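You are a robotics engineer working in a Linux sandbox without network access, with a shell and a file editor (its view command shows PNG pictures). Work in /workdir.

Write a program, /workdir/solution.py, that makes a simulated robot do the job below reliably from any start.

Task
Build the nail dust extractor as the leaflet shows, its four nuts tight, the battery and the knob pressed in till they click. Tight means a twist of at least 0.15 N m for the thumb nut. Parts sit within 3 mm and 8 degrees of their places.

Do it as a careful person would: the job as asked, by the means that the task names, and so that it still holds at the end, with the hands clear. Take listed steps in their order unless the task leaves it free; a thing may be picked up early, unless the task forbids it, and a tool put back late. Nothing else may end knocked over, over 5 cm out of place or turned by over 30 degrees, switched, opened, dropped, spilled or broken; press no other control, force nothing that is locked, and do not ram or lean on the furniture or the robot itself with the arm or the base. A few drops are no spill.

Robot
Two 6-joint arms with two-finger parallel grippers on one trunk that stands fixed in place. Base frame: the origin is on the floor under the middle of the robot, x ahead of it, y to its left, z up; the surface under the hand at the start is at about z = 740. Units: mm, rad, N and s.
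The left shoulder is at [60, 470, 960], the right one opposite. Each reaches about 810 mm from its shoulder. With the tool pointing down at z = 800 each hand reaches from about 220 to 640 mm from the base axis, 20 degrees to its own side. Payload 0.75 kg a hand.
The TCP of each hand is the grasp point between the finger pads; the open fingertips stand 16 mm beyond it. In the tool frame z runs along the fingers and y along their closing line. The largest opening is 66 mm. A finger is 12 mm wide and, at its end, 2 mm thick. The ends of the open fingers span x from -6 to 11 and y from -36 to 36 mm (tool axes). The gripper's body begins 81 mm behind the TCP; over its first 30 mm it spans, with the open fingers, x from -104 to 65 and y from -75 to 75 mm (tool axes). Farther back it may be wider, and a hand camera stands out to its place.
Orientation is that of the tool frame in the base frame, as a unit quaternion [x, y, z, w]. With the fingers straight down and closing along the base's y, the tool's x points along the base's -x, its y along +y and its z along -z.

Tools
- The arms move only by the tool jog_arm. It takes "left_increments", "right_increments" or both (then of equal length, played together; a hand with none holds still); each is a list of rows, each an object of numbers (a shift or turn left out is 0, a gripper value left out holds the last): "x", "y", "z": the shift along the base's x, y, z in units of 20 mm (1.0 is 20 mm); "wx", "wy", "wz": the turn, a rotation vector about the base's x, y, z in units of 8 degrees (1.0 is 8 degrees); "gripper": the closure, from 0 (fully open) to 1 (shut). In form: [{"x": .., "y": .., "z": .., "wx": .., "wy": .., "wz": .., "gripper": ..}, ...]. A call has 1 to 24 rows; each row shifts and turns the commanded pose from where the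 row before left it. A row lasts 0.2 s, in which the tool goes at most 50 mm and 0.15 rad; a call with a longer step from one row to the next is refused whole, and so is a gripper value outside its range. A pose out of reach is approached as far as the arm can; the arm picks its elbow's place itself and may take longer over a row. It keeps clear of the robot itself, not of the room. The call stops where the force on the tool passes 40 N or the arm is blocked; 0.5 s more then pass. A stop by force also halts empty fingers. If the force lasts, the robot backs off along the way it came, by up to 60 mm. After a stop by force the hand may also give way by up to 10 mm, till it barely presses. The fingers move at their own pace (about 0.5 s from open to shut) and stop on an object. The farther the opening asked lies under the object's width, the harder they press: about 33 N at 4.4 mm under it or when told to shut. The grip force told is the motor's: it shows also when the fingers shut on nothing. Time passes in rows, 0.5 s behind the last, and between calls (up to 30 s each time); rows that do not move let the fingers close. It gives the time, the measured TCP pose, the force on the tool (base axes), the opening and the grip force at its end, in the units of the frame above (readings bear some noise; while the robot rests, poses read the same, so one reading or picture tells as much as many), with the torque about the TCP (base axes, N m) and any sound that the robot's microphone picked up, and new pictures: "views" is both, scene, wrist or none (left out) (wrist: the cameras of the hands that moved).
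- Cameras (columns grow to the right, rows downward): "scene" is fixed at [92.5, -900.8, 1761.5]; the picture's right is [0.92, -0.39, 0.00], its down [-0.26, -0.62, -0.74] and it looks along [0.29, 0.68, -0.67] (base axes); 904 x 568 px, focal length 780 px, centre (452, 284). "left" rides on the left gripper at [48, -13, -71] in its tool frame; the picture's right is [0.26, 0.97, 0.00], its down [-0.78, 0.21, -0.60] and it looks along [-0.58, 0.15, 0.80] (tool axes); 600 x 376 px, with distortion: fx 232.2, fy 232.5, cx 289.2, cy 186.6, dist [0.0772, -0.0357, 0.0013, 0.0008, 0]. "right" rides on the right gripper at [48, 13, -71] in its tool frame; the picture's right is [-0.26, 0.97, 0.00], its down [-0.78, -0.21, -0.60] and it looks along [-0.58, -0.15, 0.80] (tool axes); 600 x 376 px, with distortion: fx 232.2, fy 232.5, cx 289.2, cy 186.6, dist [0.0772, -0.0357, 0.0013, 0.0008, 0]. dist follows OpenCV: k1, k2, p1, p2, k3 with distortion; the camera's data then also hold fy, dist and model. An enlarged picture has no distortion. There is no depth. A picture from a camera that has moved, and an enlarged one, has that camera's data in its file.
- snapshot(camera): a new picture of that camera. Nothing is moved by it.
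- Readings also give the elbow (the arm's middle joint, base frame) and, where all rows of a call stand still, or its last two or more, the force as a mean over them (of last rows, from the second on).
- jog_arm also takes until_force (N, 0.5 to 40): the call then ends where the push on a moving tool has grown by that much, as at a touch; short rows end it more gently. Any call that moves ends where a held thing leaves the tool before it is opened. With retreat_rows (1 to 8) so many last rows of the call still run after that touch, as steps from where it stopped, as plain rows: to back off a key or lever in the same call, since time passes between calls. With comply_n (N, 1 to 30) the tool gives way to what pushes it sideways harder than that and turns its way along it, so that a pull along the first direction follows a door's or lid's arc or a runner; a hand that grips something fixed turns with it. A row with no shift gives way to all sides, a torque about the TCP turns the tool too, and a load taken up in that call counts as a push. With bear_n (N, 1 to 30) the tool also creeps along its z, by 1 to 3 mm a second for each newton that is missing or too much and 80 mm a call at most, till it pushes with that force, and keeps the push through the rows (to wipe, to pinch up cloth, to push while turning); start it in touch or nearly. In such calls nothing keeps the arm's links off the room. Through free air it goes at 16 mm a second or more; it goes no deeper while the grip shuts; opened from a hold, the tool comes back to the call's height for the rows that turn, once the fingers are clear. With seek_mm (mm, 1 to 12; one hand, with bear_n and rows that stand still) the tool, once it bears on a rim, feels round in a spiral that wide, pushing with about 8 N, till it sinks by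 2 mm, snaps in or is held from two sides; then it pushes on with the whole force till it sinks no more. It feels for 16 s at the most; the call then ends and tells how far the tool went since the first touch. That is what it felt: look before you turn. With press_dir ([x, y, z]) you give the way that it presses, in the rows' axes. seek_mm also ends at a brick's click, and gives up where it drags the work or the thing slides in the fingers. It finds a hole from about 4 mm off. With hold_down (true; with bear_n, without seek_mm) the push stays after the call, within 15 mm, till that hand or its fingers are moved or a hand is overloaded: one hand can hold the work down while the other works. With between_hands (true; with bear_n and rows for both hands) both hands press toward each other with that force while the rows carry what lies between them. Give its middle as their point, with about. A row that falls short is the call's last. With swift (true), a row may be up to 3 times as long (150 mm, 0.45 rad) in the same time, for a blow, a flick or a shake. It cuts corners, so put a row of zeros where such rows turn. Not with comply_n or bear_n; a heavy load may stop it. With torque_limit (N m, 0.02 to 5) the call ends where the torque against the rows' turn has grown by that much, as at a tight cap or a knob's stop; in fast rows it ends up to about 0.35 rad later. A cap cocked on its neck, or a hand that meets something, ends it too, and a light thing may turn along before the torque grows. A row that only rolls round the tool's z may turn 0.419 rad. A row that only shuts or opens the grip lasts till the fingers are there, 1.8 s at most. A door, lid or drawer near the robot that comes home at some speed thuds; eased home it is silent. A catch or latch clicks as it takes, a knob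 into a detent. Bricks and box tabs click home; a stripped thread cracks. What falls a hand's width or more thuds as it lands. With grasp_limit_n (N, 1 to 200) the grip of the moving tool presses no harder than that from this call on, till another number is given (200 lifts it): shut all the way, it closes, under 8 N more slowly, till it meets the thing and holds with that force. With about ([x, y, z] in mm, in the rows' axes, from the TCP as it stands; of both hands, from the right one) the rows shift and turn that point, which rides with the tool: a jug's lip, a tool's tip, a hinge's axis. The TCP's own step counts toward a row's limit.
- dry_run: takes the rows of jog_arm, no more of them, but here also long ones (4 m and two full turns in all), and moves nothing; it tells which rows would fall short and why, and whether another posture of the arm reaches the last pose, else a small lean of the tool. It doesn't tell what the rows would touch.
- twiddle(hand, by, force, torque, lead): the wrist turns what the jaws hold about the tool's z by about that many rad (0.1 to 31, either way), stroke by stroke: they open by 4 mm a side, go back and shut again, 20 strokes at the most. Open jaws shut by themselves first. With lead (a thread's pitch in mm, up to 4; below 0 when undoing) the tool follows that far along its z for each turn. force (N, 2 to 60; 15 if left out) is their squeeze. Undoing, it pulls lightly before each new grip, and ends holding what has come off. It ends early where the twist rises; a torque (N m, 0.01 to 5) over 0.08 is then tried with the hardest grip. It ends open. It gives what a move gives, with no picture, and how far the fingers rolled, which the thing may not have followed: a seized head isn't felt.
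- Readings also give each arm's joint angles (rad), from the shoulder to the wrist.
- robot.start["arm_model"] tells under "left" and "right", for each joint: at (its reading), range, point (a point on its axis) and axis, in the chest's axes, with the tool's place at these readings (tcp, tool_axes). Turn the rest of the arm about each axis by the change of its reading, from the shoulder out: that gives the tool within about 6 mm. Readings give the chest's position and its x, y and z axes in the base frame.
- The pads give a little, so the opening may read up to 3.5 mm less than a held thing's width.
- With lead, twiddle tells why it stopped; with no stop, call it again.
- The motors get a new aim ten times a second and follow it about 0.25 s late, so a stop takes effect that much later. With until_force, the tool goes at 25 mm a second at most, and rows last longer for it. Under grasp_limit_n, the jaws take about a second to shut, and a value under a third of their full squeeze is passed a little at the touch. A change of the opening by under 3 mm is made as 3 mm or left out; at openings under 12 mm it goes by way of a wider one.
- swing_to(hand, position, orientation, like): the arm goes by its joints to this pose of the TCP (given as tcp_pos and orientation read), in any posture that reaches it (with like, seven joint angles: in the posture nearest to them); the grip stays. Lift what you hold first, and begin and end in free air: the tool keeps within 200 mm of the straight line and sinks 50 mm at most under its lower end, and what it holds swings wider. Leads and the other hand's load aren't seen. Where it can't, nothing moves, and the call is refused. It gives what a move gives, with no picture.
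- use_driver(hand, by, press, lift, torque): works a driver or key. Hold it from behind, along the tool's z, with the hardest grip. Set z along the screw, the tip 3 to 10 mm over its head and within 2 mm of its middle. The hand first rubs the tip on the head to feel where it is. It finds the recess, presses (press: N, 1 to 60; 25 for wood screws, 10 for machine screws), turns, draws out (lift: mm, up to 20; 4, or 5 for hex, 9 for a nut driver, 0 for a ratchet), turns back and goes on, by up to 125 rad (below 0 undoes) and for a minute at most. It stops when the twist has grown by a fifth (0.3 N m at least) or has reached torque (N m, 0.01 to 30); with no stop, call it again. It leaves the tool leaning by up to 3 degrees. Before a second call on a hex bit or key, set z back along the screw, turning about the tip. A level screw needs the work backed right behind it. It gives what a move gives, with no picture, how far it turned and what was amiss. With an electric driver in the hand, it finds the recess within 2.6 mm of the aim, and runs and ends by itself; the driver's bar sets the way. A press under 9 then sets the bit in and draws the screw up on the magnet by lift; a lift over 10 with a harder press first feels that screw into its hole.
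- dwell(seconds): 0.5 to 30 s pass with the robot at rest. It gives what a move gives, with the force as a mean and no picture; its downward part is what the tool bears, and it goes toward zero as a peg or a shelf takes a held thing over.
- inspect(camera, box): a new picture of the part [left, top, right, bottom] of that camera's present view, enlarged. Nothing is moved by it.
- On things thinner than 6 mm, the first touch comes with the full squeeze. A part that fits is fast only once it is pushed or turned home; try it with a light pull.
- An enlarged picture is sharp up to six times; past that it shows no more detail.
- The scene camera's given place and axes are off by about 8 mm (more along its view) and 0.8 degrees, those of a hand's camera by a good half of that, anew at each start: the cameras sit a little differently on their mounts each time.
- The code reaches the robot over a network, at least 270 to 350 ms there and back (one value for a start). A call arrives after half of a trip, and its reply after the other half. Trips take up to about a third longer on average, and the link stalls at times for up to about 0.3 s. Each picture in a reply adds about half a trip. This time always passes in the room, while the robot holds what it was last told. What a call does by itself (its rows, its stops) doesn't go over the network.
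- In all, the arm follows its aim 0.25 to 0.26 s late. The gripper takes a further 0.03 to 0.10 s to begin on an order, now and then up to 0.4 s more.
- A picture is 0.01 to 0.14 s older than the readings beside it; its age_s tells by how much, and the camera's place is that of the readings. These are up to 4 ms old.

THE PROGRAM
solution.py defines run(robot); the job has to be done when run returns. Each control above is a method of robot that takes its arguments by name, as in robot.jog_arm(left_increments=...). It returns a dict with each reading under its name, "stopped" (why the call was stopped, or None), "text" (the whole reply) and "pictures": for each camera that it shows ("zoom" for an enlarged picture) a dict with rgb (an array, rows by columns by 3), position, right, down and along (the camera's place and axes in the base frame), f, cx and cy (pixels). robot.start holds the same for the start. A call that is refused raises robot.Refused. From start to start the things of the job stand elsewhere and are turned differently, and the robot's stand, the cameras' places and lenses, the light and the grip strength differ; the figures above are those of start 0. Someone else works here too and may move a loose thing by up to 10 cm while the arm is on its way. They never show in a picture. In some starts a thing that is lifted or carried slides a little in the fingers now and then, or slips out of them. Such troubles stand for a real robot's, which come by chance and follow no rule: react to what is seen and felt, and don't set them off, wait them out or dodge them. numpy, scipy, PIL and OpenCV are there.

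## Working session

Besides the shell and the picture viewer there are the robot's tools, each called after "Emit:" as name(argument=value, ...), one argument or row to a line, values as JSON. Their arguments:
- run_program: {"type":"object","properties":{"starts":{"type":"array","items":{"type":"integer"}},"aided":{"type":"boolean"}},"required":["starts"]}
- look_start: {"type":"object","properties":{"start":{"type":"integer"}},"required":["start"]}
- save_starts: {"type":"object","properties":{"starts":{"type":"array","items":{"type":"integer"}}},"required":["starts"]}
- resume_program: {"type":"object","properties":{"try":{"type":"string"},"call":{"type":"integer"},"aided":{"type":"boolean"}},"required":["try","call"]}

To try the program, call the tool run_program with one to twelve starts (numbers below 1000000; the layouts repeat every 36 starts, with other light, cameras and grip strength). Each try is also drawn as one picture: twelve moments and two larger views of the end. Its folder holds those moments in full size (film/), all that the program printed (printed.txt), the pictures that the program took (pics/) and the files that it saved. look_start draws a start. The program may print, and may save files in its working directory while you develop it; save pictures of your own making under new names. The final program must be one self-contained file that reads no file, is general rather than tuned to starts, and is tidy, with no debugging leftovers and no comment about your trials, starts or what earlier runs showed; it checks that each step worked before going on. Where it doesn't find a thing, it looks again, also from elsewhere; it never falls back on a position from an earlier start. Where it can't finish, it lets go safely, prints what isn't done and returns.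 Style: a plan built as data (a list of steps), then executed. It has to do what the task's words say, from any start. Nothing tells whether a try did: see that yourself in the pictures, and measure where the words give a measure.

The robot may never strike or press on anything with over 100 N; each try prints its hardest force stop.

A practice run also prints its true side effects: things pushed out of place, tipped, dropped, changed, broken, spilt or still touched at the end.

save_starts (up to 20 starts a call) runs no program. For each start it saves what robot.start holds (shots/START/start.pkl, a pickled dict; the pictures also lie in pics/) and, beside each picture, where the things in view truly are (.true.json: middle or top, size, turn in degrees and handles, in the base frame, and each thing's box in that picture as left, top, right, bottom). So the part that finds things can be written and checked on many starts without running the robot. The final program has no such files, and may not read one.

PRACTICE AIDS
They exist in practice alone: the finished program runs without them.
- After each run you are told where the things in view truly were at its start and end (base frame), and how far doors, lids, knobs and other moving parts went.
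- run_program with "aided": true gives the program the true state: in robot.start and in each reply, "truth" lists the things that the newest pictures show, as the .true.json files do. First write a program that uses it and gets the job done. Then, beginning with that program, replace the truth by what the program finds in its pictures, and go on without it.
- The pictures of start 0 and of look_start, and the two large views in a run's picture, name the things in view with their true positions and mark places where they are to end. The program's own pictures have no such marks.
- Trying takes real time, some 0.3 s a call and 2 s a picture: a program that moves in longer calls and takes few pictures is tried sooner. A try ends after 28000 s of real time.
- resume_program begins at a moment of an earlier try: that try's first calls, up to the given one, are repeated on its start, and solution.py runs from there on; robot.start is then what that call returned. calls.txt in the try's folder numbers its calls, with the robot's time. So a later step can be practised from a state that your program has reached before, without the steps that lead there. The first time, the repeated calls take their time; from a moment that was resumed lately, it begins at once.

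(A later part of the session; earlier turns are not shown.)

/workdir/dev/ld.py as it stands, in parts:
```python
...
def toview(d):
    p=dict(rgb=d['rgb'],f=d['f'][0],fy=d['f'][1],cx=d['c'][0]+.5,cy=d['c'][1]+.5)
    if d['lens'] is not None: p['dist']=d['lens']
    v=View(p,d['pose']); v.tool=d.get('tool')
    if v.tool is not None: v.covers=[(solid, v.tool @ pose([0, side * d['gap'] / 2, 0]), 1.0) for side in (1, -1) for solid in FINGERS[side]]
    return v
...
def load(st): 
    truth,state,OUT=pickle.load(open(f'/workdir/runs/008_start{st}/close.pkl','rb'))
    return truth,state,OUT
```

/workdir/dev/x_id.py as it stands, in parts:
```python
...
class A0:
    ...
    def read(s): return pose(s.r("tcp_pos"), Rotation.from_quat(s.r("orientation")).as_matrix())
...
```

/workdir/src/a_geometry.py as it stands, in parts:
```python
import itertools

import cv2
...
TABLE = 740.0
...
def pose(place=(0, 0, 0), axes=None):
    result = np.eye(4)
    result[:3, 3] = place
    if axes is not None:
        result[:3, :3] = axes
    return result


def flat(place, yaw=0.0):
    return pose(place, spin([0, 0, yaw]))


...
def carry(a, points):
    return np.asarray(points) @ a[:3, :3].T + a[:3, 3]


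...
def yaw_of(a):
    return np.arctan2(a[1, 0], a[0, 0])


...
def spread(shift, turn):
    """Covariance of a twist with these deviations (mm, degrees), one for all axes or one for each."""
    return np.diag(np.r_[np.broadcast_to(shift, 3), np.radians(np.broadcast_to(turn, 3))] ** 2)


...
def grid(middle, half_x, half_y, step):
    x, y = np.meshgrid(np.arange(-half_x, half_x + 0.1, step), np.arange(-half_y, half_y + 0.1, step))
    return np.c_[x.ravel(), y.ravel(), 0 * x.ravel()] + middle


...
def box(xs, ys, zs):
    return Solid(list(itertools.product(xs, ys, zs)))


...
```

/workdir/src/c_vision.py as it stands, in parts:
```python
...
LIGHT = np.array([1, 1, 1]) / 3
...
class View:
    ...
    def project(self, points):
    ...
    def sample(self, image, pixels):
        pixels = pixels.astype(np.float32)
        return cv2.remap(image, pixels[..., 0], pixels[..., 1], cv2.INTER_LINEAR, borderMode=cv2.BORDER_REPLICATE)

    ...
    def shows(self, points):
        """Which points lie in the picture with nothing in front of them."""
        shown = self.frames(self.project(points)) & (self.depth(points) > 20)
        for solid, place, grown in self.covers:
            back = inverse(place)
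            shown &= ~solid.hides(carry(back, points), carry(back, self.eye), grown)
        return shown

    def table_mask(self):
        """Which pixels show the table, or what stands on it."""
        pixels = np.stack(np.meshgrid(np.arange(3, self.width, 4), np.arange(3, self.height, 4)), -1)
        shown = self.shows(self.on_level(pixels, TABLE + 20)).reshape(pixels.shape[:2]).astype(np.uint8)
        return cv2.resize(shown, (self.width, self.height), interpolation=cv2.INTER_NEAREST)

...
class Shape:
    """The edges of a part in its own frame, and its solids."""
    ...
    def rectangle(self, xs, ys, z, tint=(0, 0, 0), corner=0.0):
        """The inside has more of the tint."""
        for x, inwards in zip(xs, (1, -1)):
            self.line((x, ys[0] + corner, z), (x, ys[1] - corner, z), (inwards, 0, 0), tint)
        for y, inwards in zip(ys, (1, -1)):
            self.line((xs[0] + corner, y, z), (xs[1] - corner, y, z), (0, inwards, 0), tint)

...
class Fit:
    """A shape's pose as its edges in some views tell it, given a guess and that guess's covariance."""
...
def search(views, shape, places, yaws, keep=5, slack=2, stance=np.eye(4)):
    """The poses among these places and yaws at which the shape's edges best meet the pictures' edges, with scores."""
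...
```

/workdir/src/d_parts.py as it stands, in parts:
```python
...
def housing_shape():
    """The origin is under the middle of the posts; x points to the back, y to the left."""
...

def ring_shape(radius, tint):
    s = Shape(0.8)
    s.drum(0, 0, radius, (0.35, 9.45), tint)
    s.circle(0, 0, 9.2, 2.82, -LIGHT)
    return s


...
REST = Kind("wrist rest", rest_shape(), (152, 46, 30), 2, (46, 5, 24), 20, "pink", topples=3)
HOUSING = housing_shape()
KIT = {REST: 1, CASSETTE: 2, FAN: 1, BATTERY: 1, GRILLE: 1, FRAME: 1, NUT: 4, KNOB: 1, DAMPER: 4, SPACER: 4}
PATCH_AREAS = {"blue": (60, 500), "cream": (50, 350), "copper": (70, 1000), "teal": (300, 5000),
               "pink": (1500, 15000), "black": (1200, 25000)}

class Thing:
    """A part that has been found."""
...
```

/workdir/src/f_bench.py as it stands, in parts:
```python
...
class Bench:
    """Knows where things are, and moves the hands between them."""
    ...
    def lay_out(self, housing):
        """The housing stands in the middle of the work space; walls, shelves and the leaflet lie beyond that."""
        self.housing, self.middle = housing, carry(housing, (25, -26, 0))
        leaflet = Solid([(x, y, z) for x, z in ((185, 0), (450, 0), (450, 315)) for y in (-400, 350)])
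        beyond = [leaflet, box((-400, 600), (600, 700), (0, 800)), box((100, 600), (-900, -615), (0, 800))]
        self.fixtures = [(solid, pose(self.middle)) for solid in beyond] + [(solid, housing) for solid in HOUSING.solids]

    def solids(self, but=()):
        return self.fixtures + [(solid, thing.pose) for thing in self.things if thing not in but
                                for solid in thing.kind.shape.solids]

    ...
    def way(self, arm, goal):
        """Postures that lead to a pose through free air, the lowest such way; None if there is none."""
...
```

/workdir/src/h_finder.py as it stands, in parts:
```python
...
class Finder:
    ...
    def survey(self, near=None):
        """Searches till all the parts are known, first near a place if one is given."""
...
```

```bash
cd /workdir && cat src/i_planner.py src/j_worker.py dev/harness.py dev/x_t1.py dev/x_t2.py dev/build.py dev/p1.py dev/mont.py dev/ld.py
```

```text
# ---------------------------------------------------------------- grips

LEANS = np.radians(np.arange(-40, 51, 5))


def grips_of(kind, place):
    """The tool poses in a part's frame by which it can be taken as it lies, and the widths that they hold."""
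    axis = np.abs(place[2, :3]).argmax()
    up = np.eye(3)[axis] * np.sign(place[2, axis])
    along = np.eye(3)[2 if axis == 0 else 0]
    axes = np.column_stack([along, np.cross(up, along), up])
    extent = np.abs(axes.T) @ kind.size
    foot = pose(kind.middle - up * extent[2] / 2, axes)
    if kind.handle and axis == 2:
        sides = [(yaw, kind.width) for yaw in np.arange(24) * np.pi / 12]
    else:
        sides = [(i * np.pi / 2, extent[1 - i % 2]) for i in range(4) if extent[1 - i % 2] < 50 and (kind.turns or i % 2 == 0)]
    if is_upright(place) and not kind.handle:
        sides = [(0, kind.width), (np.pi, kind.width)]
    grips, widths = [], []
    for (yaw, width), lean in itertools.product(sides, LEANS):
        tool = hand_pose((0, 0, 0), yaw, lean)
        corner = 5 * abs(np.sin(lean))
        if is_upright(place):
            tip = kind.lowest + corner
            middle = max(tip + 1.5, (kind.lowest + kind.highest) / 2)
        else:
            middle = extent[2] / 2
            tip = max(middle - 3.5 * np.cos(lean), 1.2 + corner)
        pad = FINGERTIP - UP * (middle - tip) / np.cos(lean)
        grips.append(foot @ shifted(tool, middle * UP - carry(tool, pad)))
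        widths.append(width)
    return np.array(grips), np.array(widths)


def strain(arm, tools, rise):
    """How awkward each of these tool poses is for an arm; infinite where it plainly can't take them."""
    wrists = tools[..., :3, 3] - arm.chain.LINKS[5, 2] * tools[..., :3, 2] - arm.chain.shoulder
    stretch = np.maximum(np.linalg.norm(wrists, axis=-1), np.linalg.norm(wrists + rise * UP, axis=-1))
    lean = np.arccos(np.clip(-tools[..., 2, 2], -1, 1))
    outwards = -(tools[..., :2, 0] * wrists[..., :2]).sum(-1) / np.linalg.norm(wrists[..., :2], axis=-1)
    cost = 2.5 * lean ** 2 + 0.8 * lean + 0.25 * (1 - outwards) + (np.maximum(stretch - 560, 0) / 45) ** 2
    return np.where((stretch < 600) & (lean < 0.96) & (np.abs(tools[..., 2, 1]) < 0.35), cost, np.inf)


class Carry:
    """One way to take a part somewhere: the arm, the grip, the width held, the opening before it, and the goal."""

    def __init__(self, arm, grip, width, opening, goal):
        self.arm, self.grip, self.width, self.opening, self.goal = arm, grip, width, opening, goal


class Planner:
    """Chooses arms and grips."""

    def __init__(self, bench):
        self.bench = bench
        self.known = {}

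    def fits(self, arm, tool, gap, rise, but):
        """Whether the hand can come straight down to a pose from so far above it."""
        key = (arm.side, gap, rise, tool.round(2).tobytes())
            self.known[key] = all(arm.posture(raised(tool, height)) is not None for height in (0, rise, -3))
            if self.known[key]:
                skin = hand_skin(gap)
                points, need = carry(tool, skin), np.clip(0.09 * (16 - skin[:, 2]) - 3, -3, 8)
                self.known[key] = (points[:, 2] - TABLE > need + 8 * (skin[:, 2] < -20)).all() and all(
                    (self.bench.room(points + height * UP, but, 12, -100) > np.maximum(need + 2, 0.7)).all()
                    for height in (0, 8, 20, 40))

    def direct(self, thing, place, goals, rise, play=6, shun=()):
        """The easiest carry from a place to one of the goals; None if there is none.

        The fingers open by play at the goal. Before they close, they mustn't stand as in one of the shunned poses.
        """
        grips, widths = grips_of(thing.kind, place)
        takes, puts = place @ grips, np.array(goals)[:, None] @ grips
        costs = np.array([0.6 * strain(arm, takes, 40) + strain(arm, puts, rise) + 0.1 * (arm in self.bench.away)
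                          for arm in self.bench.arms])
        for tool in shun:
            costs += 1.5 * (takes[:, :3, 1] @ tool[:3, 1]) ** 4
        for index in np.argsort(costs, axis=None)[:np.isfinite(costs).sum()]:
            a, goal, grip = np.unravel_index(index, costs.shape)
            arm, width = self.bench.arms[a], widths[grip]
            opening = next((width + more for more in (13, 7) if self.fits(arm, takes[grip], width + more, 40, [thing])), None)
            if opening and self.fits(arm, puts[goal, grip], width + play, rise, [thing]):
                return Carry(arm, grips[grip], width, opening, goals[goal])
        return None


# ---------------------------------------------------------------- handling

class Lost(Trouble):
    """A part that isn't where it was, on the table or in the hand."""


class Worker:
    """Takes parts up and puts them down."""

    def __init__(self, robot):
        self.bench = Bench(robot)
        self.finder = Finder(self.bench)

    def close_view(self, arm, kind, place, margin):
        return arm.zoom(carry(place, kind.middle + (kind.corners - kind.middle) * (1 + margin / kind.radius)), 2)

    def check_place(self, arm, thing):
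        """Makes sure from above that a part still lies where it did, and tells its place more exactly."""
        view = self.close_view(arm, thing.kind, thing.pose, 10)
        tilt = 0.3 if thing.kind.radius < 15 else 1
        fit = refit([view], thing.kind, thing.pose, spread([2, 2, 0.8], [tilt, tilt, 2]), Fit.WIDE)
        if fit.quality < 0.5:
            raise Lost("the %s has moved" % thing.kind.name)
        thing.pose = fit.pose

    def check_load(self, arm, doubt):
        """Makes sure that a part is still in the hand, and tells how it sits there."""
        kind = arm.load.kind
        view = self.close_view(arm, kind, arm.tool @ arm.grip, 8)
        fit = refit([view], kind, view.tool @ arm.grip, doubt)
        if fit.quality < 0.45:
            raise Lost("the %s has left the hand" % kind.name)
        arm.grip = inverse(view.tool) @ fit.pose

    def take(self, thing, how):
        arm, kind = how.arm, thing.kind
        arm.open_to(how.opening)
        self.bench.travel(arm, raised(thing.pose @ how.grip, 40))
        self.check_place(arm, thing)
        arm.descend(thing.pose @ how.grip, 1.0)
        arm.open_to(0, grasp_limit_n=kind.squeeze)
        offset = (inverse(arm.tool) @ thing.pose @ how.grip)[:3, 3]
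        if not -6 < arm.gap - how.width < 2.5:
            raise Lost("the fingers missed the %s" % kind.name)
        arm.load, arm.grip = thing, shifted(inverse(how.grip), offset * [1, 0, 1])
        arm.slide(raised(arm.target, 40), 6)
        self.check_load(arm, spread([1.5, 1.5, 0.7], 1.5))

    def housing_from(self, arm):
        """The housing's pose as it shows from here."""
        view = arm.look()
        view.covers += view.load + [(solid, thing.pose, 1.0) for thing in self.bench.things if thing.seated
                                    for solid in thing.kind.shape.solids]
        return Fit([view], HOUSING, self.bench.housing, spread([1.5, 1.5, 0.5], [0.1, 0.1, 0.4]), Fit.FINE)

    def let_go(self, arm, width, rise):
        arm.open_to(width + 6)
        arm.load = None
        arm.slide(raised(arm.target, rise), 8)
import pickle,time,os,traceback
np.set_printoptions(suppress=True,precision=1,linewidth=220)
LOG=open('log.txt','w')
def log(*a): print(*a,file=LOG,flush=True)
DEG=np.array([1,1,1,57.3,57.3,57.3])
def keep(v,gap=66): return dict(rgb=v.rgb,pose=v.pose,f=v.focal,c=v.centre,lens=v.lens,tool=v.tool,gap=gap)
class Proxy:
    def __init__(s,r): s._r=r; s.start=r.start; s.n=0; s.last=r.start
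    def __getattr__(s,name):
        f=getattr(s._r,name)
        def call(**k):
            s.n+=1; r=f(**k); s.last=r
            if r.get('stopped'): log('   STOP',s.n,name,r['stopped'])
            if 'click' in r['text'] or 'thud' in r['text'] or 'crack' in r['text'] or r.get('sound'): log('   SOUND',s.n,r.get('sound'),[l for l in r['text'].split('\n') if 'ound' in l])
            return r
        return call
def plain(o,memo):
    if isinstance(o,Proxy): return ('@robot',)
    if isinstance(o,Kind): return ('@kind',o.name)
    if isinstance(o,(list,tuple)): return type(o)(plain(x,memo) for x in o)
    if isinstance(o,dict): return {k:plain(x,memo) for k,x in o.items()}
    if type(o).__name__ in globals() and hasattr(o,'__dict__'):
        if id(o) in memo: return ('@ref',id(o))
        memo[id(o)]=o; return ('@obj',id(o),type(o).__name__,plain(o.__dict__,memo))
    return o
def unplain(o,memo,robot):
    if isinstance(o,tuple) and o and isinstance(o[0],str) and o[0][:1]=='@':
        if o[0]=='@robot': return robot
        if o[0]=='@kind': return [k for k in KIT if k.name==o[1]][0]
        if o[0]=='@ref': return memo[o[1]]
        x=object.__new__(globals()[o[2]]); memo[o[1]]=x; x.__dict__.update(unplain(o[3],memo,robot)); return x
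    if isinstance(o,(list,tuple)): return type(o)(unplain(x,memo,robot) for x in o)
    if isinstance(o,dict): return {k:unplain(x,memo,robot) for k,x in o.items()}
    return o
def checkpoint(P,w,tag):
    pickle.dump((P.n,plain(w,{})),open(f'ck_{tag}.pkl','wb')); log(f'CK {tag} call {P.n} t {max(a.reply["time"] for a in w.bench.arms)}')
def restore(P,path):
    P.n,d=pickle.load(open(path,'rb')); return unplain(d,{},P)
def overlay(v,shape,P,name,text=''):
    im=v.rgb[...,::-1].copy()
    for p in edge_pixels(v,shape,P)[1]: cv2.circle(im,(int(p[0]*16),int(p[1]*16)),12,(0,0,255),-1,cv2.LINE_AA,4)
    cv2.putText(im,text,(3,14),0,.5,(0,255,255),1); cv2.imwrite(name+'.jpg',im)
_refit=refit; TRACE=[False]
def refit(views,kind,guess,doubt,blurs=Fit.NEAR):
    f=_refit(views,kind,guess,doubt,blurs)
    if TRACE[0]:
        log('   fit',kind.name,'q%.2f'%f.quality,f.count,twist_between(guess,f.pose,guess[:3,3])*DEG); overlay(views[0],kind.shape,f.pose,'f_%04d'%PX.n,kind.name)
    return f
_play=Arm.play
def play(self,*a,**k):
    _play(self,*a,**k)
    if TRACE[0]: log('     ',PX.n,'z%.1f'%self.target[2,3],'err',self.error*DEG,'F',np.array(self.reading('ft_force')),'gap',self.gap)
Arm.play=play
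def run(robot):
    global PX
    PX=P=Proxy(robot); w=Worker(P); b=w.bench
    calibrate(b); w.finder.survey(); checkpoint(P,w,'survey'); log([(t.kind.name,t.middle.round(1).tolist()) for t in b.things]); TRACE[0]=True
    for i,(x,y) in enumerate(POSTS):
        th=[t for t in b.things if t.kind is DAMPER and not t.seated][0]
        z=(76,76,60,40)[i]
        how=Planner(b).direct(th,th.pose,DAMPER.alike(b.housing@pose((x,y,z))),100-z+12); arm=how.arm
        log('damper',i,arm.side,'lean',np.degrees(np.arccos(-how.grip[2,2])))
        w.take(th,how); log('  gap',arm.gap,arm.reading('grasp_force'))
        local=inverse(b.housing)@how.goal
        b.travel(arm,raised(how.goal@inverse(arm.grip),POST_TOP-z+22))
        w.check_load(arm,spread(.7,1)); f=w.housing_from(arm); log('  housing q%.2f'%f.quality,f.count,twist_between(b.housing,f.pose,how.goal[:3,3])*DEG)
        tool=f.pose@local@inverse(arm.grip)
        arm.descend(raised(tool,POST_TOP-z+3),.5)
        v=arm.zoom(around(carry(f.pose,(x,y,88)),12)); overlay(v,HOUSING,f.pose,'p_%04d'%P.n)
        arm.slide(raised(tool,POST_TOP-z-8),2)
        v=arm.zoom(around(carry(f.pose,(x,y,88)),12)); overlay(v,HOUSING,f.pose,'p_%04d'%P.n)
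        arm.slide(tool,3)
        w.let_go(arm,15,100-z+12); th.seated=True; th.pose=b.housing@pose((x,y,FLOOR))
        checkpoint(P,w,'d%d'%i)
    arm.look()
def st(arm,tag=''):
    log('  ',tag,PX.n,'t%.1f'%arm.reply['time'],'tgt %.1f'%(arm.target[2,3]-16),'tip',(arm.tool[:3,3]-[0,0,16]),'read',np.array(arm.reading('tcp_pos')),'cmd',arm.command[:3,3],'F',np.array(arm.reading('ft_force')))
def run(robot):
    global PX
    PX=P=Proxy(robot); w=restore(P,'/workdir/runs/012_start15/ck_survey.pkl'); b=w.bench; arm=b.arms[0]
    arm.open_to(0)
    for p in ((290,430),(330,110),(630,345)):
        g=hand_pose((*p,756),heading(np.array(p)-[60,470]))
        if b.room(carry(g,hand_skin(0)),ground=0).min()<5: log('skip',p)
        b.travel(arm,raised(g,40)); arm.descend(raised(g,4)); log('r',np.hypot(p[0]-60,p[1]-470))
        try:
            for i in range(16):
                arm.slide(raised(g,3-i)); st(arm)
                if arm.reading('ft_force')[2]>22: break
            arm.jog([{}]*10); st(arm,'wait')
            for i in range(4): arm.slide(raised(arm.target,2)); st(arm,'up')
        except Stopped: st(arm,'stopped')
        for f in (3,6):
            arm.slide(raised(g,25)); arm.slide(raised(g,10),3); st(arm,'pre')
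            try: arm.send([shifted(arm.command,[0,0,-2*(i+1)]) for i in range(11)],until_force=f); st(arm,'nostop')
            except Stopped: st(arm,'until%d'%f); arm.jog([{}]*5); st(arm,'wait')
        log(arm.reply['text'][:600])
        try:
            arm.jog([{}]*8,bear_n=20); st(arm,'bear'); log(arm.reply['text'][:600]); arm.jog([{}]*3); st(arm,'after'); arm.jog([{'z':.5}]*3); st(arm,'up30')
        except Stopped: st(arm,'stopped')
        arm.command,arm.aim=arm.read_pose(),arm.angles; arm.slide(raised(arm.target,20)); arm.anchor()
import sys,glob
s=''.join(open(f).read() for f in sorted(glob.glob('/workdir/src/*.py')))
for f in sys.argv[1:]: s+='\n\n'+open(f'/workdir/dev/{f}.py').read()
compile(s,'solution.py','exec'); open('/workdir/solution.py','w').write(s)
exec(open('/workdir/dev/ld.py').read())
import json,time
NAMES={'fan damper':DAMPER,'frame spacer':SPACER,'extractor fan':FAN,'filter frame':FRAME,'filter cassette':CASSETTE,'extractor grille':GRILLE,'wrist rest':REST,'thumb nut':NUT}
def world(st):
    class R: start=pickle.load(open(f'/workdir/shots/{st}/start.pkl','rb'))
    T={}
    for f in glob.glob(f'/workdir/shots/{st}/pics/*.true.json'):
        for t in json.load(open(f))['things']: T[(t['name'],tuple(t['centre']))]=t
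    b=Bench(R)
    for t in T.values():
        c=np.array(t['centre'],float)
        if 'housing' in t['name']: b.lay_out(flat([c[0],c[1],740],np.radians(t['yaw']+90))@pose((-25,26,0)))
        else:
            k=NAMES[t['name']]; S=k.stances[1] if t['tilt']==90 else np.eye(4); z=c[2]-carry(S,k.middle)[2]
            b.things.append(Thing(k,flat([c[0],c[1],z],np.radians(t['yaw']+(0 if k is REST else 90)))@S,None))
    return b
SE=[(DAMPER,(x,y,70),0,40) for x,y in POSTS]+[(FAN,(0,0,18.5),0,90)]+[(SPACER,(x,y,70),0,40) for x,y in POSTS]+[(FRAME,(0,0,53.5),0,55),(CASSETTE,(0,26.7,55.5),0,50),(CASSETTE,(0,-26.7,55.5),0,50),(GRILLE,(0,0,76.5),0,35)]+[(NUT,(x,y,78),0,30) for x,y in POSTS]+[(KNOB,(-42,-108,48),0,30),(BATTERY,(59.5,-108,36),0,35),(REST,(105,0,77.7),np.pi/2,30)]
if __name__=='__main__':
  for st in range(36):
    b=world(st); out=[]; t0=time.time()
    for k,p,yaw,rise in SE:
        P=Planner(b); goal=b.housing@flat(p,yaw); goals=k.alike(goal)
        cand=[t for t in b.things if t.kind is k and not t.seated]
        th=cand[0] if cand else None
        c=th and is_upright(th.pose) and P.direct(th,th.pose,goals,rise); mark=''
        if not c:
            mark='*' if th else '?'
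            if not th: th=Thing(k,flat([0,0,0]),None); b.things.append(th)
            for x,y,yw in itertools.product((300,),(0,100,-100),(0,.8,1.6,2.4)):
                P.known={}; c=P.direct(th,flat([x-40,y,800],yw),goals,rise,play=3)
                if c: break
        if c:
            T=c.goal@c.grip; out.append('%s%s%s%d'%(k.name[0],mark,c.arm.side[0].upper(),round(np.degrees(np.arccos(-T[2,2].clip(-1,1))))))
        else: out.append(k.name[0]+'FAIL')
        th.pose=goal if k not in(DAMPER,SPACER) else raised(goal,-61.5 if k is DAMPER else -26.5); th.seated=True
    print(st,b.middle[:2].round(),' '.join(out),'%.0fs'%(time.time()-t0))
import sys,cv2,numpy as np
# mont.py out cols scale files...
out,cols,sc=sys.argv[1],int(sys.argv[2]),float(sys.argv[3])
ims=[]
for f in sys.argv[4:]:
    im=cv2.imread(f); im=cv2.resize(im,None,fx=sc,fy=sc,interpolation=cv2.INTER_AREA if sc<1 else cv2.INTER_CUBIC)
    cv2.putText(im,f.split('/')[-1][:-4],(3,14),0,.5,(0,255,255),1); ims.append(im)
h=max(i.shape[0] for i in ims); w=max(i.shape[1] for i in ims)
rows=(len(ims)+cols-1)//cols
M=np.zeros((rows*h,cols*w,3),np.uint8)
for k,i in enumerate(ims): M[k//cols*h:k//cols*h+i.shape[0],k%cols*w:k%cols*w+i.shape[1]]=i
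cv2.imwrite(out,M)
import pickle,cv2,numpy as np,sys,glob
for f in sorted(glob.glob('/workdir/src/*.py')): exec(compile(open(f).read(),f,'exec'))
sys.path.insert(0,'/workdir/dev')
from plot import grid as tile, plot
np.set_printoptions(suppress=True,precision=2,linewidth=200)
def toview(d):
    p=dict(rgb=d['rgb'],f=d['f'][0],fy=d['f'][1],cx=d['c'][0]+.5,cy=d['c'][1]+.5)
    if d['lens'] is not None: p['dist']=d['lens']
    v=View(p,d['pose']); v.tool=d.get('tool')
    if v.tool is not None: v.covers=[(solid, v.tool @ pose([0, side * d['gap'] / 2, 0]), 1.0) for side in (1, -1) for solid in FINGERS[side]]
    return v
def rect(v,P,hx,hy,s=4,step=10,gamma=1):
    x,y=np.meshgrid(np.arange(-hx,hx,1/s),np.arange(hy,-hy,-1/s))
    u=v.project(carry(P,np.stack([x,y,0*x],-1))).astype(np.float32)
    im=cv2.remap(v.rgb,u[...,0],u[...,1],cv2.INTER_CUBIC)[...,::-1].copy()
    im=(255*(im/255.)**gamma).astype(np.uint8)
    for a in range(-int(hx//step)*step,int(hx)+1,step):
        for b in range(-int(hy//step)*step,int(hy)+1,step):
            cv2.circle(im,(int((a+hx)*s),int((hy-b)*s)),1 if a or b else 3,(0,0,255),-1)
    return im
def draw(v,shape,P,k=1,gamma=1,text=''):
    im=cv2.resize(v.rgb[...,::-1],None,fx=k,fy=k,interpolation=cv2.INTER_CUBIC if k>=1 else cv2.INTER_AREA)
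    im=(255*(im/255.)**gamma).astype(np.uint8)
    if shape is not None:
      pts,u,n,l=edge_pixels(v,shape,P)
      for p in u: cv2.circle(im,(int((p[0]+.5)*k*16-8),int((p[1]+.5)*k*16-8)),12,(0,0,255),-1,cv2.LINE_AA,4)
    cv2.putText(im,text,(3,14),0,.45,(0,255,255),1)
    return im
def load(st): 
    truth,state,OUT=pickle.load(open(f'/workdir/runs/008_start{st}/close.pkl','rb'))
    return truth,state,OUT
```

View /workdir/start0/pics/000_scene.png

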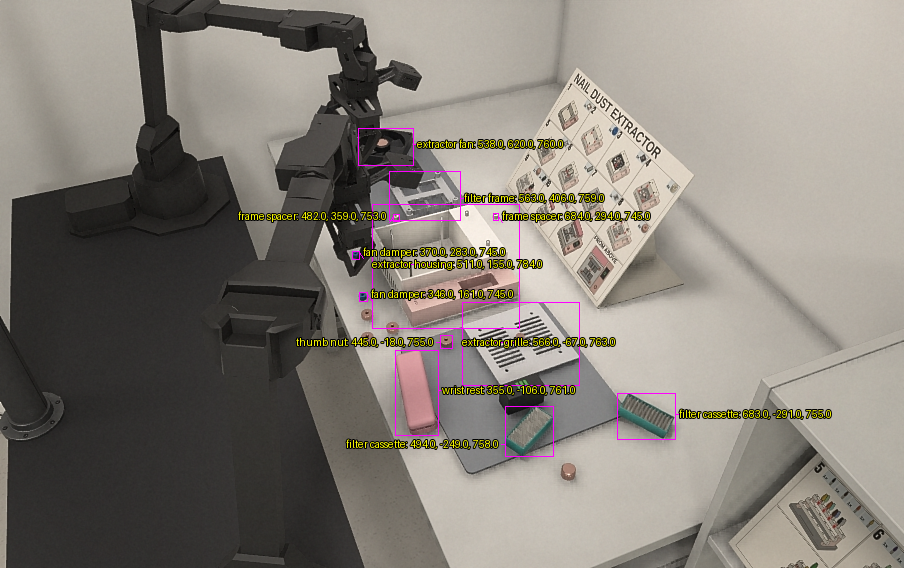

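```bash
cd /workdir && ls runs && ls runs/011_start13 runs/012_start15 | head -60 && cat dev/x_survey.py && cat dev/s3.py
```

```text
003_start0
004_start0
005_start0
005_start1
006_start0
007_start14
007_start2
007_start4
008_start13
008_start4
008_start9
009_start13
009_start9
010_start0
010_start10
010_start13
011_start13
011_start32
012_start15
013_start15
runs/011_start13:
calls.txt
film
film.png
log.txt
pics
printed.txt
solution.py
survey.pkl

runs/012_start15:
calls.txt
ck_survey.pkl
f_0207.jpg
film
film.png
log.txt
pics
printed.txt
solution.py
import pickle,time
np.set_printoptions(suppress=True,precision=1,linewidth=200)
def keep(v,gap=66): return dict(rgb=v.rgb,pose=v.pose,f=v.focal,c=v.centre,lens=v.lens,tool=v.tool,gap=gap)
EX=[]; LOG=open('log.txt','w')
_zoom=Arm.zoom
def zoom(self,*a,**k):
    v=_zoom(self,*a,**k)
    if EX: EX[-1]['views'].append(keep(v))
    return v
Arm.zoom=zoom
_ex=Finder.examine
def examine(self,spot,kinds):
    EX.append(dict(spot=spot,kinds=[k.name for k in kinds],views=[],result=None))
    try: t=_ex(self,spot,kinds)
    except Trouble as e: print('  trouble',e,file=LOG); raise
    if t: EX[-1]['result']=(t.kind.name,t.pose)
    print(kinds[0].name,spot.round(),t and (t.kind.name,t.pose[:3,3],round(np.degrees(tilt_of(t.pose)))),file=LOG,flush=True)
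    return t
Finder.examine=examine
def run(robot):
    b=Bench(robot); calibrate(b); cal=b.calibration; f=Finder(b)
    V=list(sweep(b,work_space(b)))
    try: f.gather(V)
    finally: pickle.dump((robot.start.get('truth'),cal.state,b.housing,[keep(v) for v in V],EX),open('survey.pkl','wb'))
    print(len(V),len(EX),'missing',{k.name:f.missing(k) for k in KIT if f.missing(k)},'cpu',round(time.process_time()))
exec(open('/workdir/dev/ld.py').read())
KN={k.name:k for k in KIT}; ims=[]
for run in sys.argv[2:]:
    truth,state,H,V,EX=pickle.load(open(f'/workdir/runs/{run}/survey.pkl','rb'))
    for e in EX:
        nm=e['result'][0] if e['result'] else e['kinds'][0]
        if nm in sys.argv[1].split(','):
            for d in e['views']:
                v=toview(d); ims.append(draw(v,e['result'] and KN[nm].shape,e['result'] and e['result'][1],.62,text=nm))
tile(ims[:25],5,'out/m1.png')
```

```bash
cd /workdir && cat > dev/g1.py <<'EOF'
exec(open('/workdir/dev/ld.py').read())
ims=[]
for run in ('011_start13','011_start32'):
    truth,state,H,V,EX=pickle.load(open(f'/workdir/runs/{run}/survey.pkl','rb'))
    mid=carry(H,(25,-26,0)); print(mid,len(V))
    x,y=np.meshgrid(np.arange(260,-260,-1.),np.arange(620,-620,-1.),indexing='ij')
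    pts=np.stack([x+mid[0],y+mid[1],0*x+748],-1)
    best=np.full(x.shape,1e9); im=np.zeros(x.shape+(3,),np.uint8)
    for d in V:
        v=toview(d); sh=v.shows(pts.reshape(-1,3)).reshape(x.shape); dist=np.linalg.norm(pts-v.eye,axis=-1)
        c=v.sample(v.rgb,v.project(pts)); m=sh&(dist<best); im[m]=c[m][:,::-1]; best[m]=dist[m]
    ims.append(im)
cv2.imwrite('out/m1.png',np.vstack(ims))
EOF
python dev/g1.py
```

```text
[460.42 199.64 740.17] 19
[458.49  50.28 739.46] 23
```

View /workdir/out/m1.png

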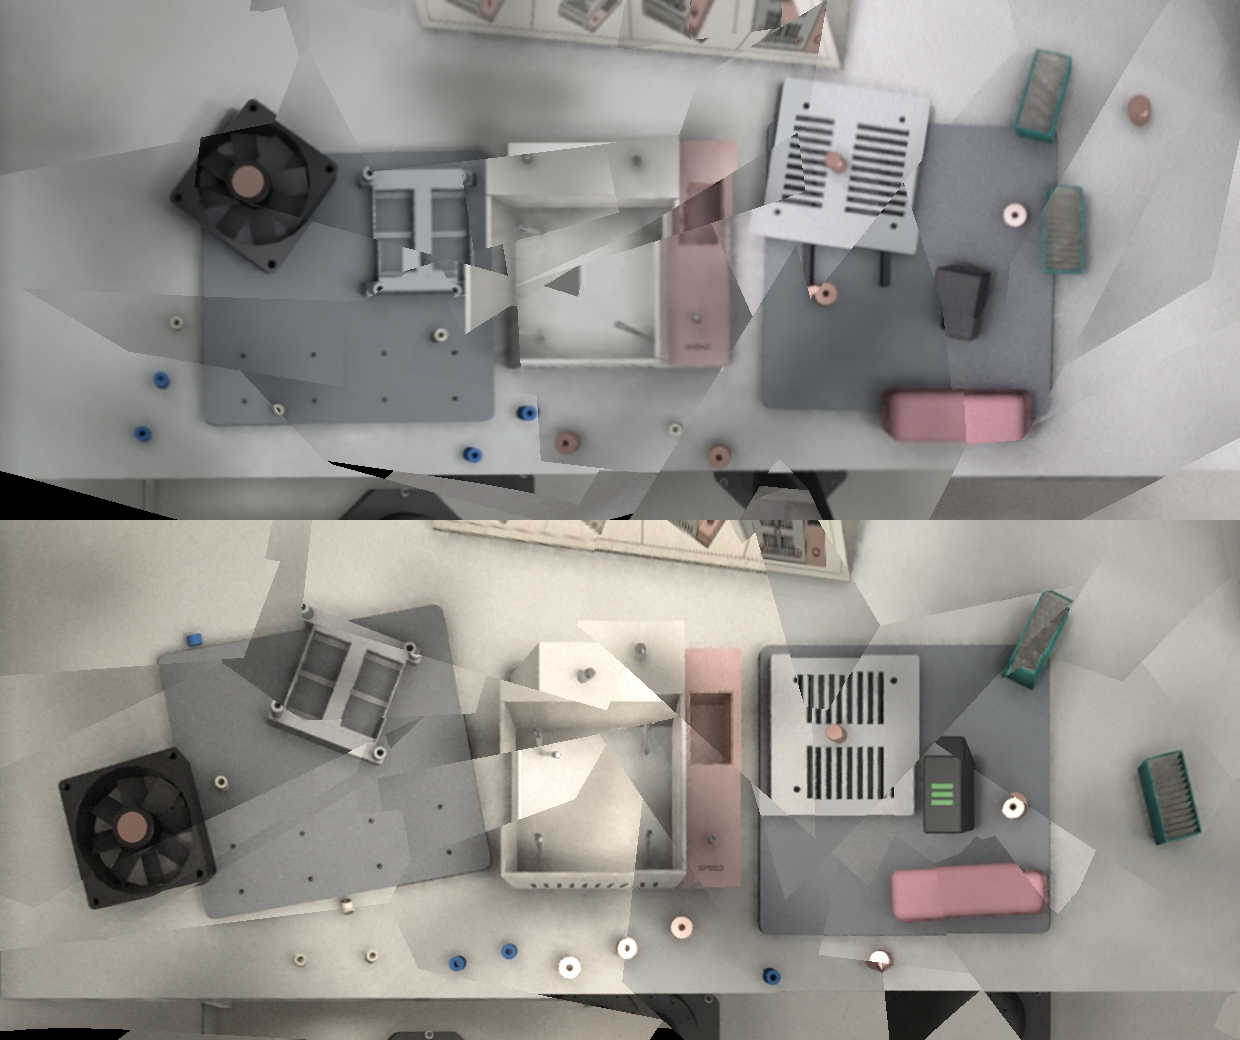

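```bash
cd /workdir && python - <<'EOF'
import re
p='src/d_parts.py'; s=open(p).read()
s=s.replace('''def ring_shape(radius, tint):''','''def mat_shape(half_x, pins, rails):
    s = Shape(6)
    s.rectangle((-half_x, half_x), (-145, 145), 8, -LIGHT, 10)
    s.solids = [box((-half_x - 1, half_x + 1), (-146, 146), (0, 6))]
    s.solids += [box((x - 2.5, x + 2.5), (y - 2.5, y + 2.5), (6, 12)) for x, y in pins]
    s.solids += [box((-20, 130), (y - 4.5, y + 4.5), (6, 15.5)) for y in rails]
    return s


def ring_shape(radius, tint):''')
s=s.replace('''HOUSING = housing_shape()
''','''HOUSING = housing_shape()
MATS = [(mat_shape(135.5, itertools.product((-66, -112), (-105.6, -35.2, 35.2, 105.6)), ()), (-20, 280, 0)),
        (mat_shape(143, (), (21.5, 96.5)), (-10, -285, 0))]
''')
open(p,'w').write(s)
p='src/g_survey.py'; s=open(p).read()
s+='''

def find_mats(bench, views):
    """The mats beside the housing, which fingers mustn't land on."""
    for shape, offset in MATS:
        spot = bench.middle + offset
        near = sorted(views, key=lambda view: -view.shows(grid(spot, 150, 150, 30)).sum())[:8]
        guesses = search(near, shape, grid(spot, 80, 80, 6), np.radians(np.arange(-24, 25, 2.0)), 3, 3)
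        fit = max((Fit(near, shape, guess, spread([6, 6, 1], [0.1, 0.1, 2]), Fit.WIDE) for _, guess in guesses),
                  key=lambda fit: fit.quality)
        if fit.quality > 0.35:
            yield shape, fit.pose
'''
open(p,'w').write(s)
EOF
cat > dev/g2.py <<'EOF'
exec(open('/workdir/dev/ld.py').read())
import time
ims=[]
for run in ('011_start13','011_start32'):
    truth,state,H,V,EX=pickle.load(open(f'/workdir/runs/{run}/survey.pkl','rb'))
    class B: middle=carry(H,(25,-26,0))
    mid=B.middle; V=[toview(d) for d in V]; t=time.time(); M=list(find_mats(B,V)); print(time.time()-t)
    for shape,P in M:
        print(P[:3,3]-mid,np.degrees(yaw_of(P)),Fit(V,shape,P,spread(1,.1)).quality)
        x,y=np.meshgrid(np.arange(160,-160,-.5),np.arange(160,-160,-.5),indexing='ij')
        pts=carry(P,np.stack([x,y,0*x+8],-1))
        best=np.full(x.shape,1e9); im=np.zeros(x.shape+(3,),np.uint8)
        for v in V:
            sh=v.shows(pts.reshape(-1,3)).reshape(x.shape); dist=np.linalg.norm((pts-v.eye)*[1,1,.3],axis=-1)
            c=v.sample(v.rgb,v.project(pts)); m=sh&(dist<best); im[m]=c[m][:,::-1]; best[m]=dist[m]
        for s in shape.solids:
            lo,hi=s.corners.min(0),s.corners.max(0); cv2.rectangle(im,(int((160-hi[1])*2),int((160-hi[0])*2)),(int((160-lo[1])*2),int((160-lo[0])*2)),(0,0,255),1)
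        ims.append(im)
tile(ims,2,'out/m1.png')
EOF
python dev/g2.py
```

```text
5.059852600097656
[-27.82 274.02   0.22] 0.9108577580761016 0.3964809340100417
5.251407623291016
[ 18.44 295.24  -1.78] 10.593982194677448 0.5925564783761941
[ -10.59 -283.56    2.89] 0.22046676319949782 0.5487442687004526
```

View /workdir/out/m1.png

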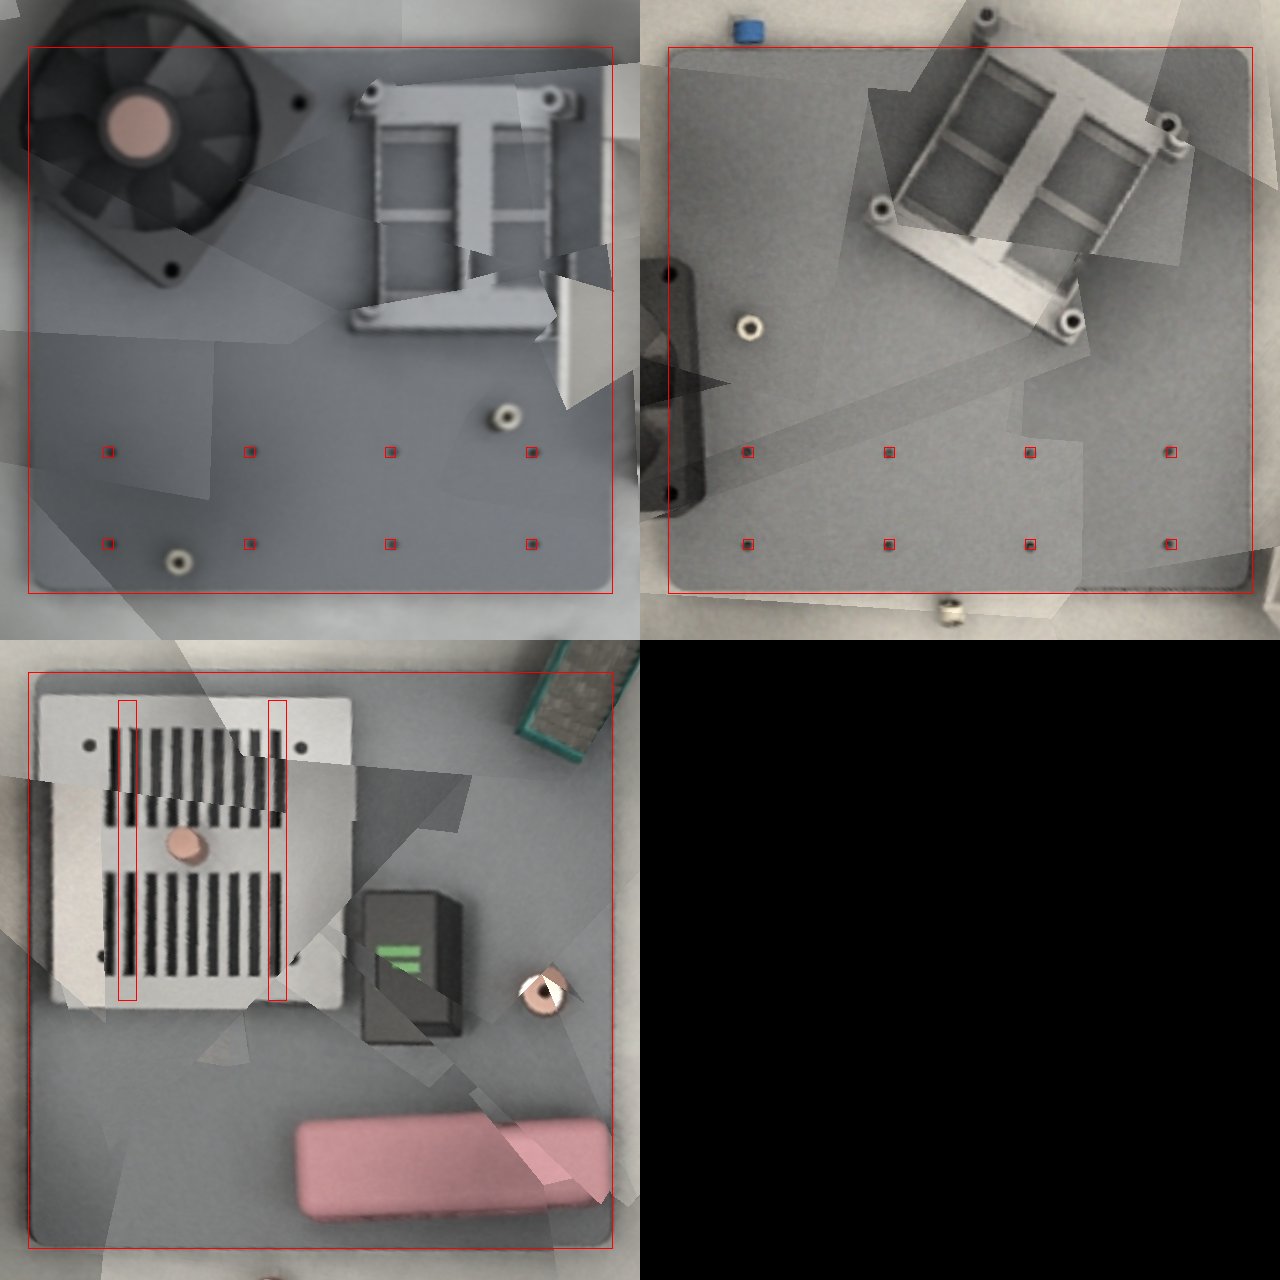

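```bash
cd /workdir && python - <<'EOF'
p='src/g_survey.py'; s=open(p).read()
i=s.index('def find_mats')
s=s[:i]+'''def find_mats(bench, views):
    """The mats beside the housing, which the fingers mustn't land on."""
    for shape, offset in MATS:
        spot = bench.middle + offset
        near = [view.behind(bench.solids()) for view in
                sorted(views, key=lambda view: -view.shows(grid(spot, 150, 150, 30)).sum())[:8]]
        guesses = search(near, shape, grid(spot, 80, 80, 6), np.radians(np.arange(-24, 25, 2.0)), 4, 3)
        fit = max((Fit(near, shape, guess, spread([6, 6, 1], [0.1, 0.1, 2]), Fit.WIDE) for _, guess in guesses),
                  key=lambda fit: fit.quality)
        if fit.quality > 0.3:
            yield shape, flat([*fit.pose[:2, 3], TABLE], yaw_of(fit.pose))
'''
open(p,'w').write(s)
p='src/c_vision.py'; s=open(p).read()
s=s.replace('''    def table_mask(self):''','''    def behind(self, solids):
        """The same view, with these placed solids known to stand in its way."""
        view = copy.copy(self)
        view.covers = self.covers + [(solid, place, 1.0) for solid, place in solids]
        return view

    def table_mask(self):''')
open(p,'w').write(s)
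p='src/a_geometry.py'; s=open(p).read()
s=s.replace('import itertools\n','import copy\nimport itertools\n')
open(p,'w').write(s)
EOF
cat > dev/g2.py <<'EOF'
exec(open('/workdir/dev/ld.py').read())
import time
ims=[]; KN={k.name:k for k in KIT}
for run in ('011_start13','011_start32'):
    truth,state,H,V,EX=pickle.load(open(f'/workdir/runs/{run}/survey.pkl','rb'))
    class R: start=pickle.load(open(f'/workdir/shots/13/start.pkl','rb'))
    B=Bench(R); B.lay_out(H); B.things=[Thing(KN[e['result'][0]],e['result'][1],None) for e in EX if e['result']]
    mid=B.middle; V=[toview(d) for d in V]; t=time.time(); M=list(find_mats(B,V)); print(time.time()-t)
    for shape,P in M:
        print(P[:3,3]-mid,np.degrees(yaw_of(P)),Fit([v.behind(B.solids()) for v in V],shape,P,spread(1,.1)).quality)
EOF
python dev/g2.py
```

```text
8.855240821838379
[-27.82 273.83  -0.17] 0.8635729393225386 0.6721390971242887
[  -7.97 -289.25   -0.17] -1.037665294360995 0.5155831992937898
8.938477277755737
[ 18.45 295.14   0.54] 10.616464256413776 0.6949699721300485
[ -10.62 -283.39    0.54] 0.18842423507801587 0.5892256031012748
```

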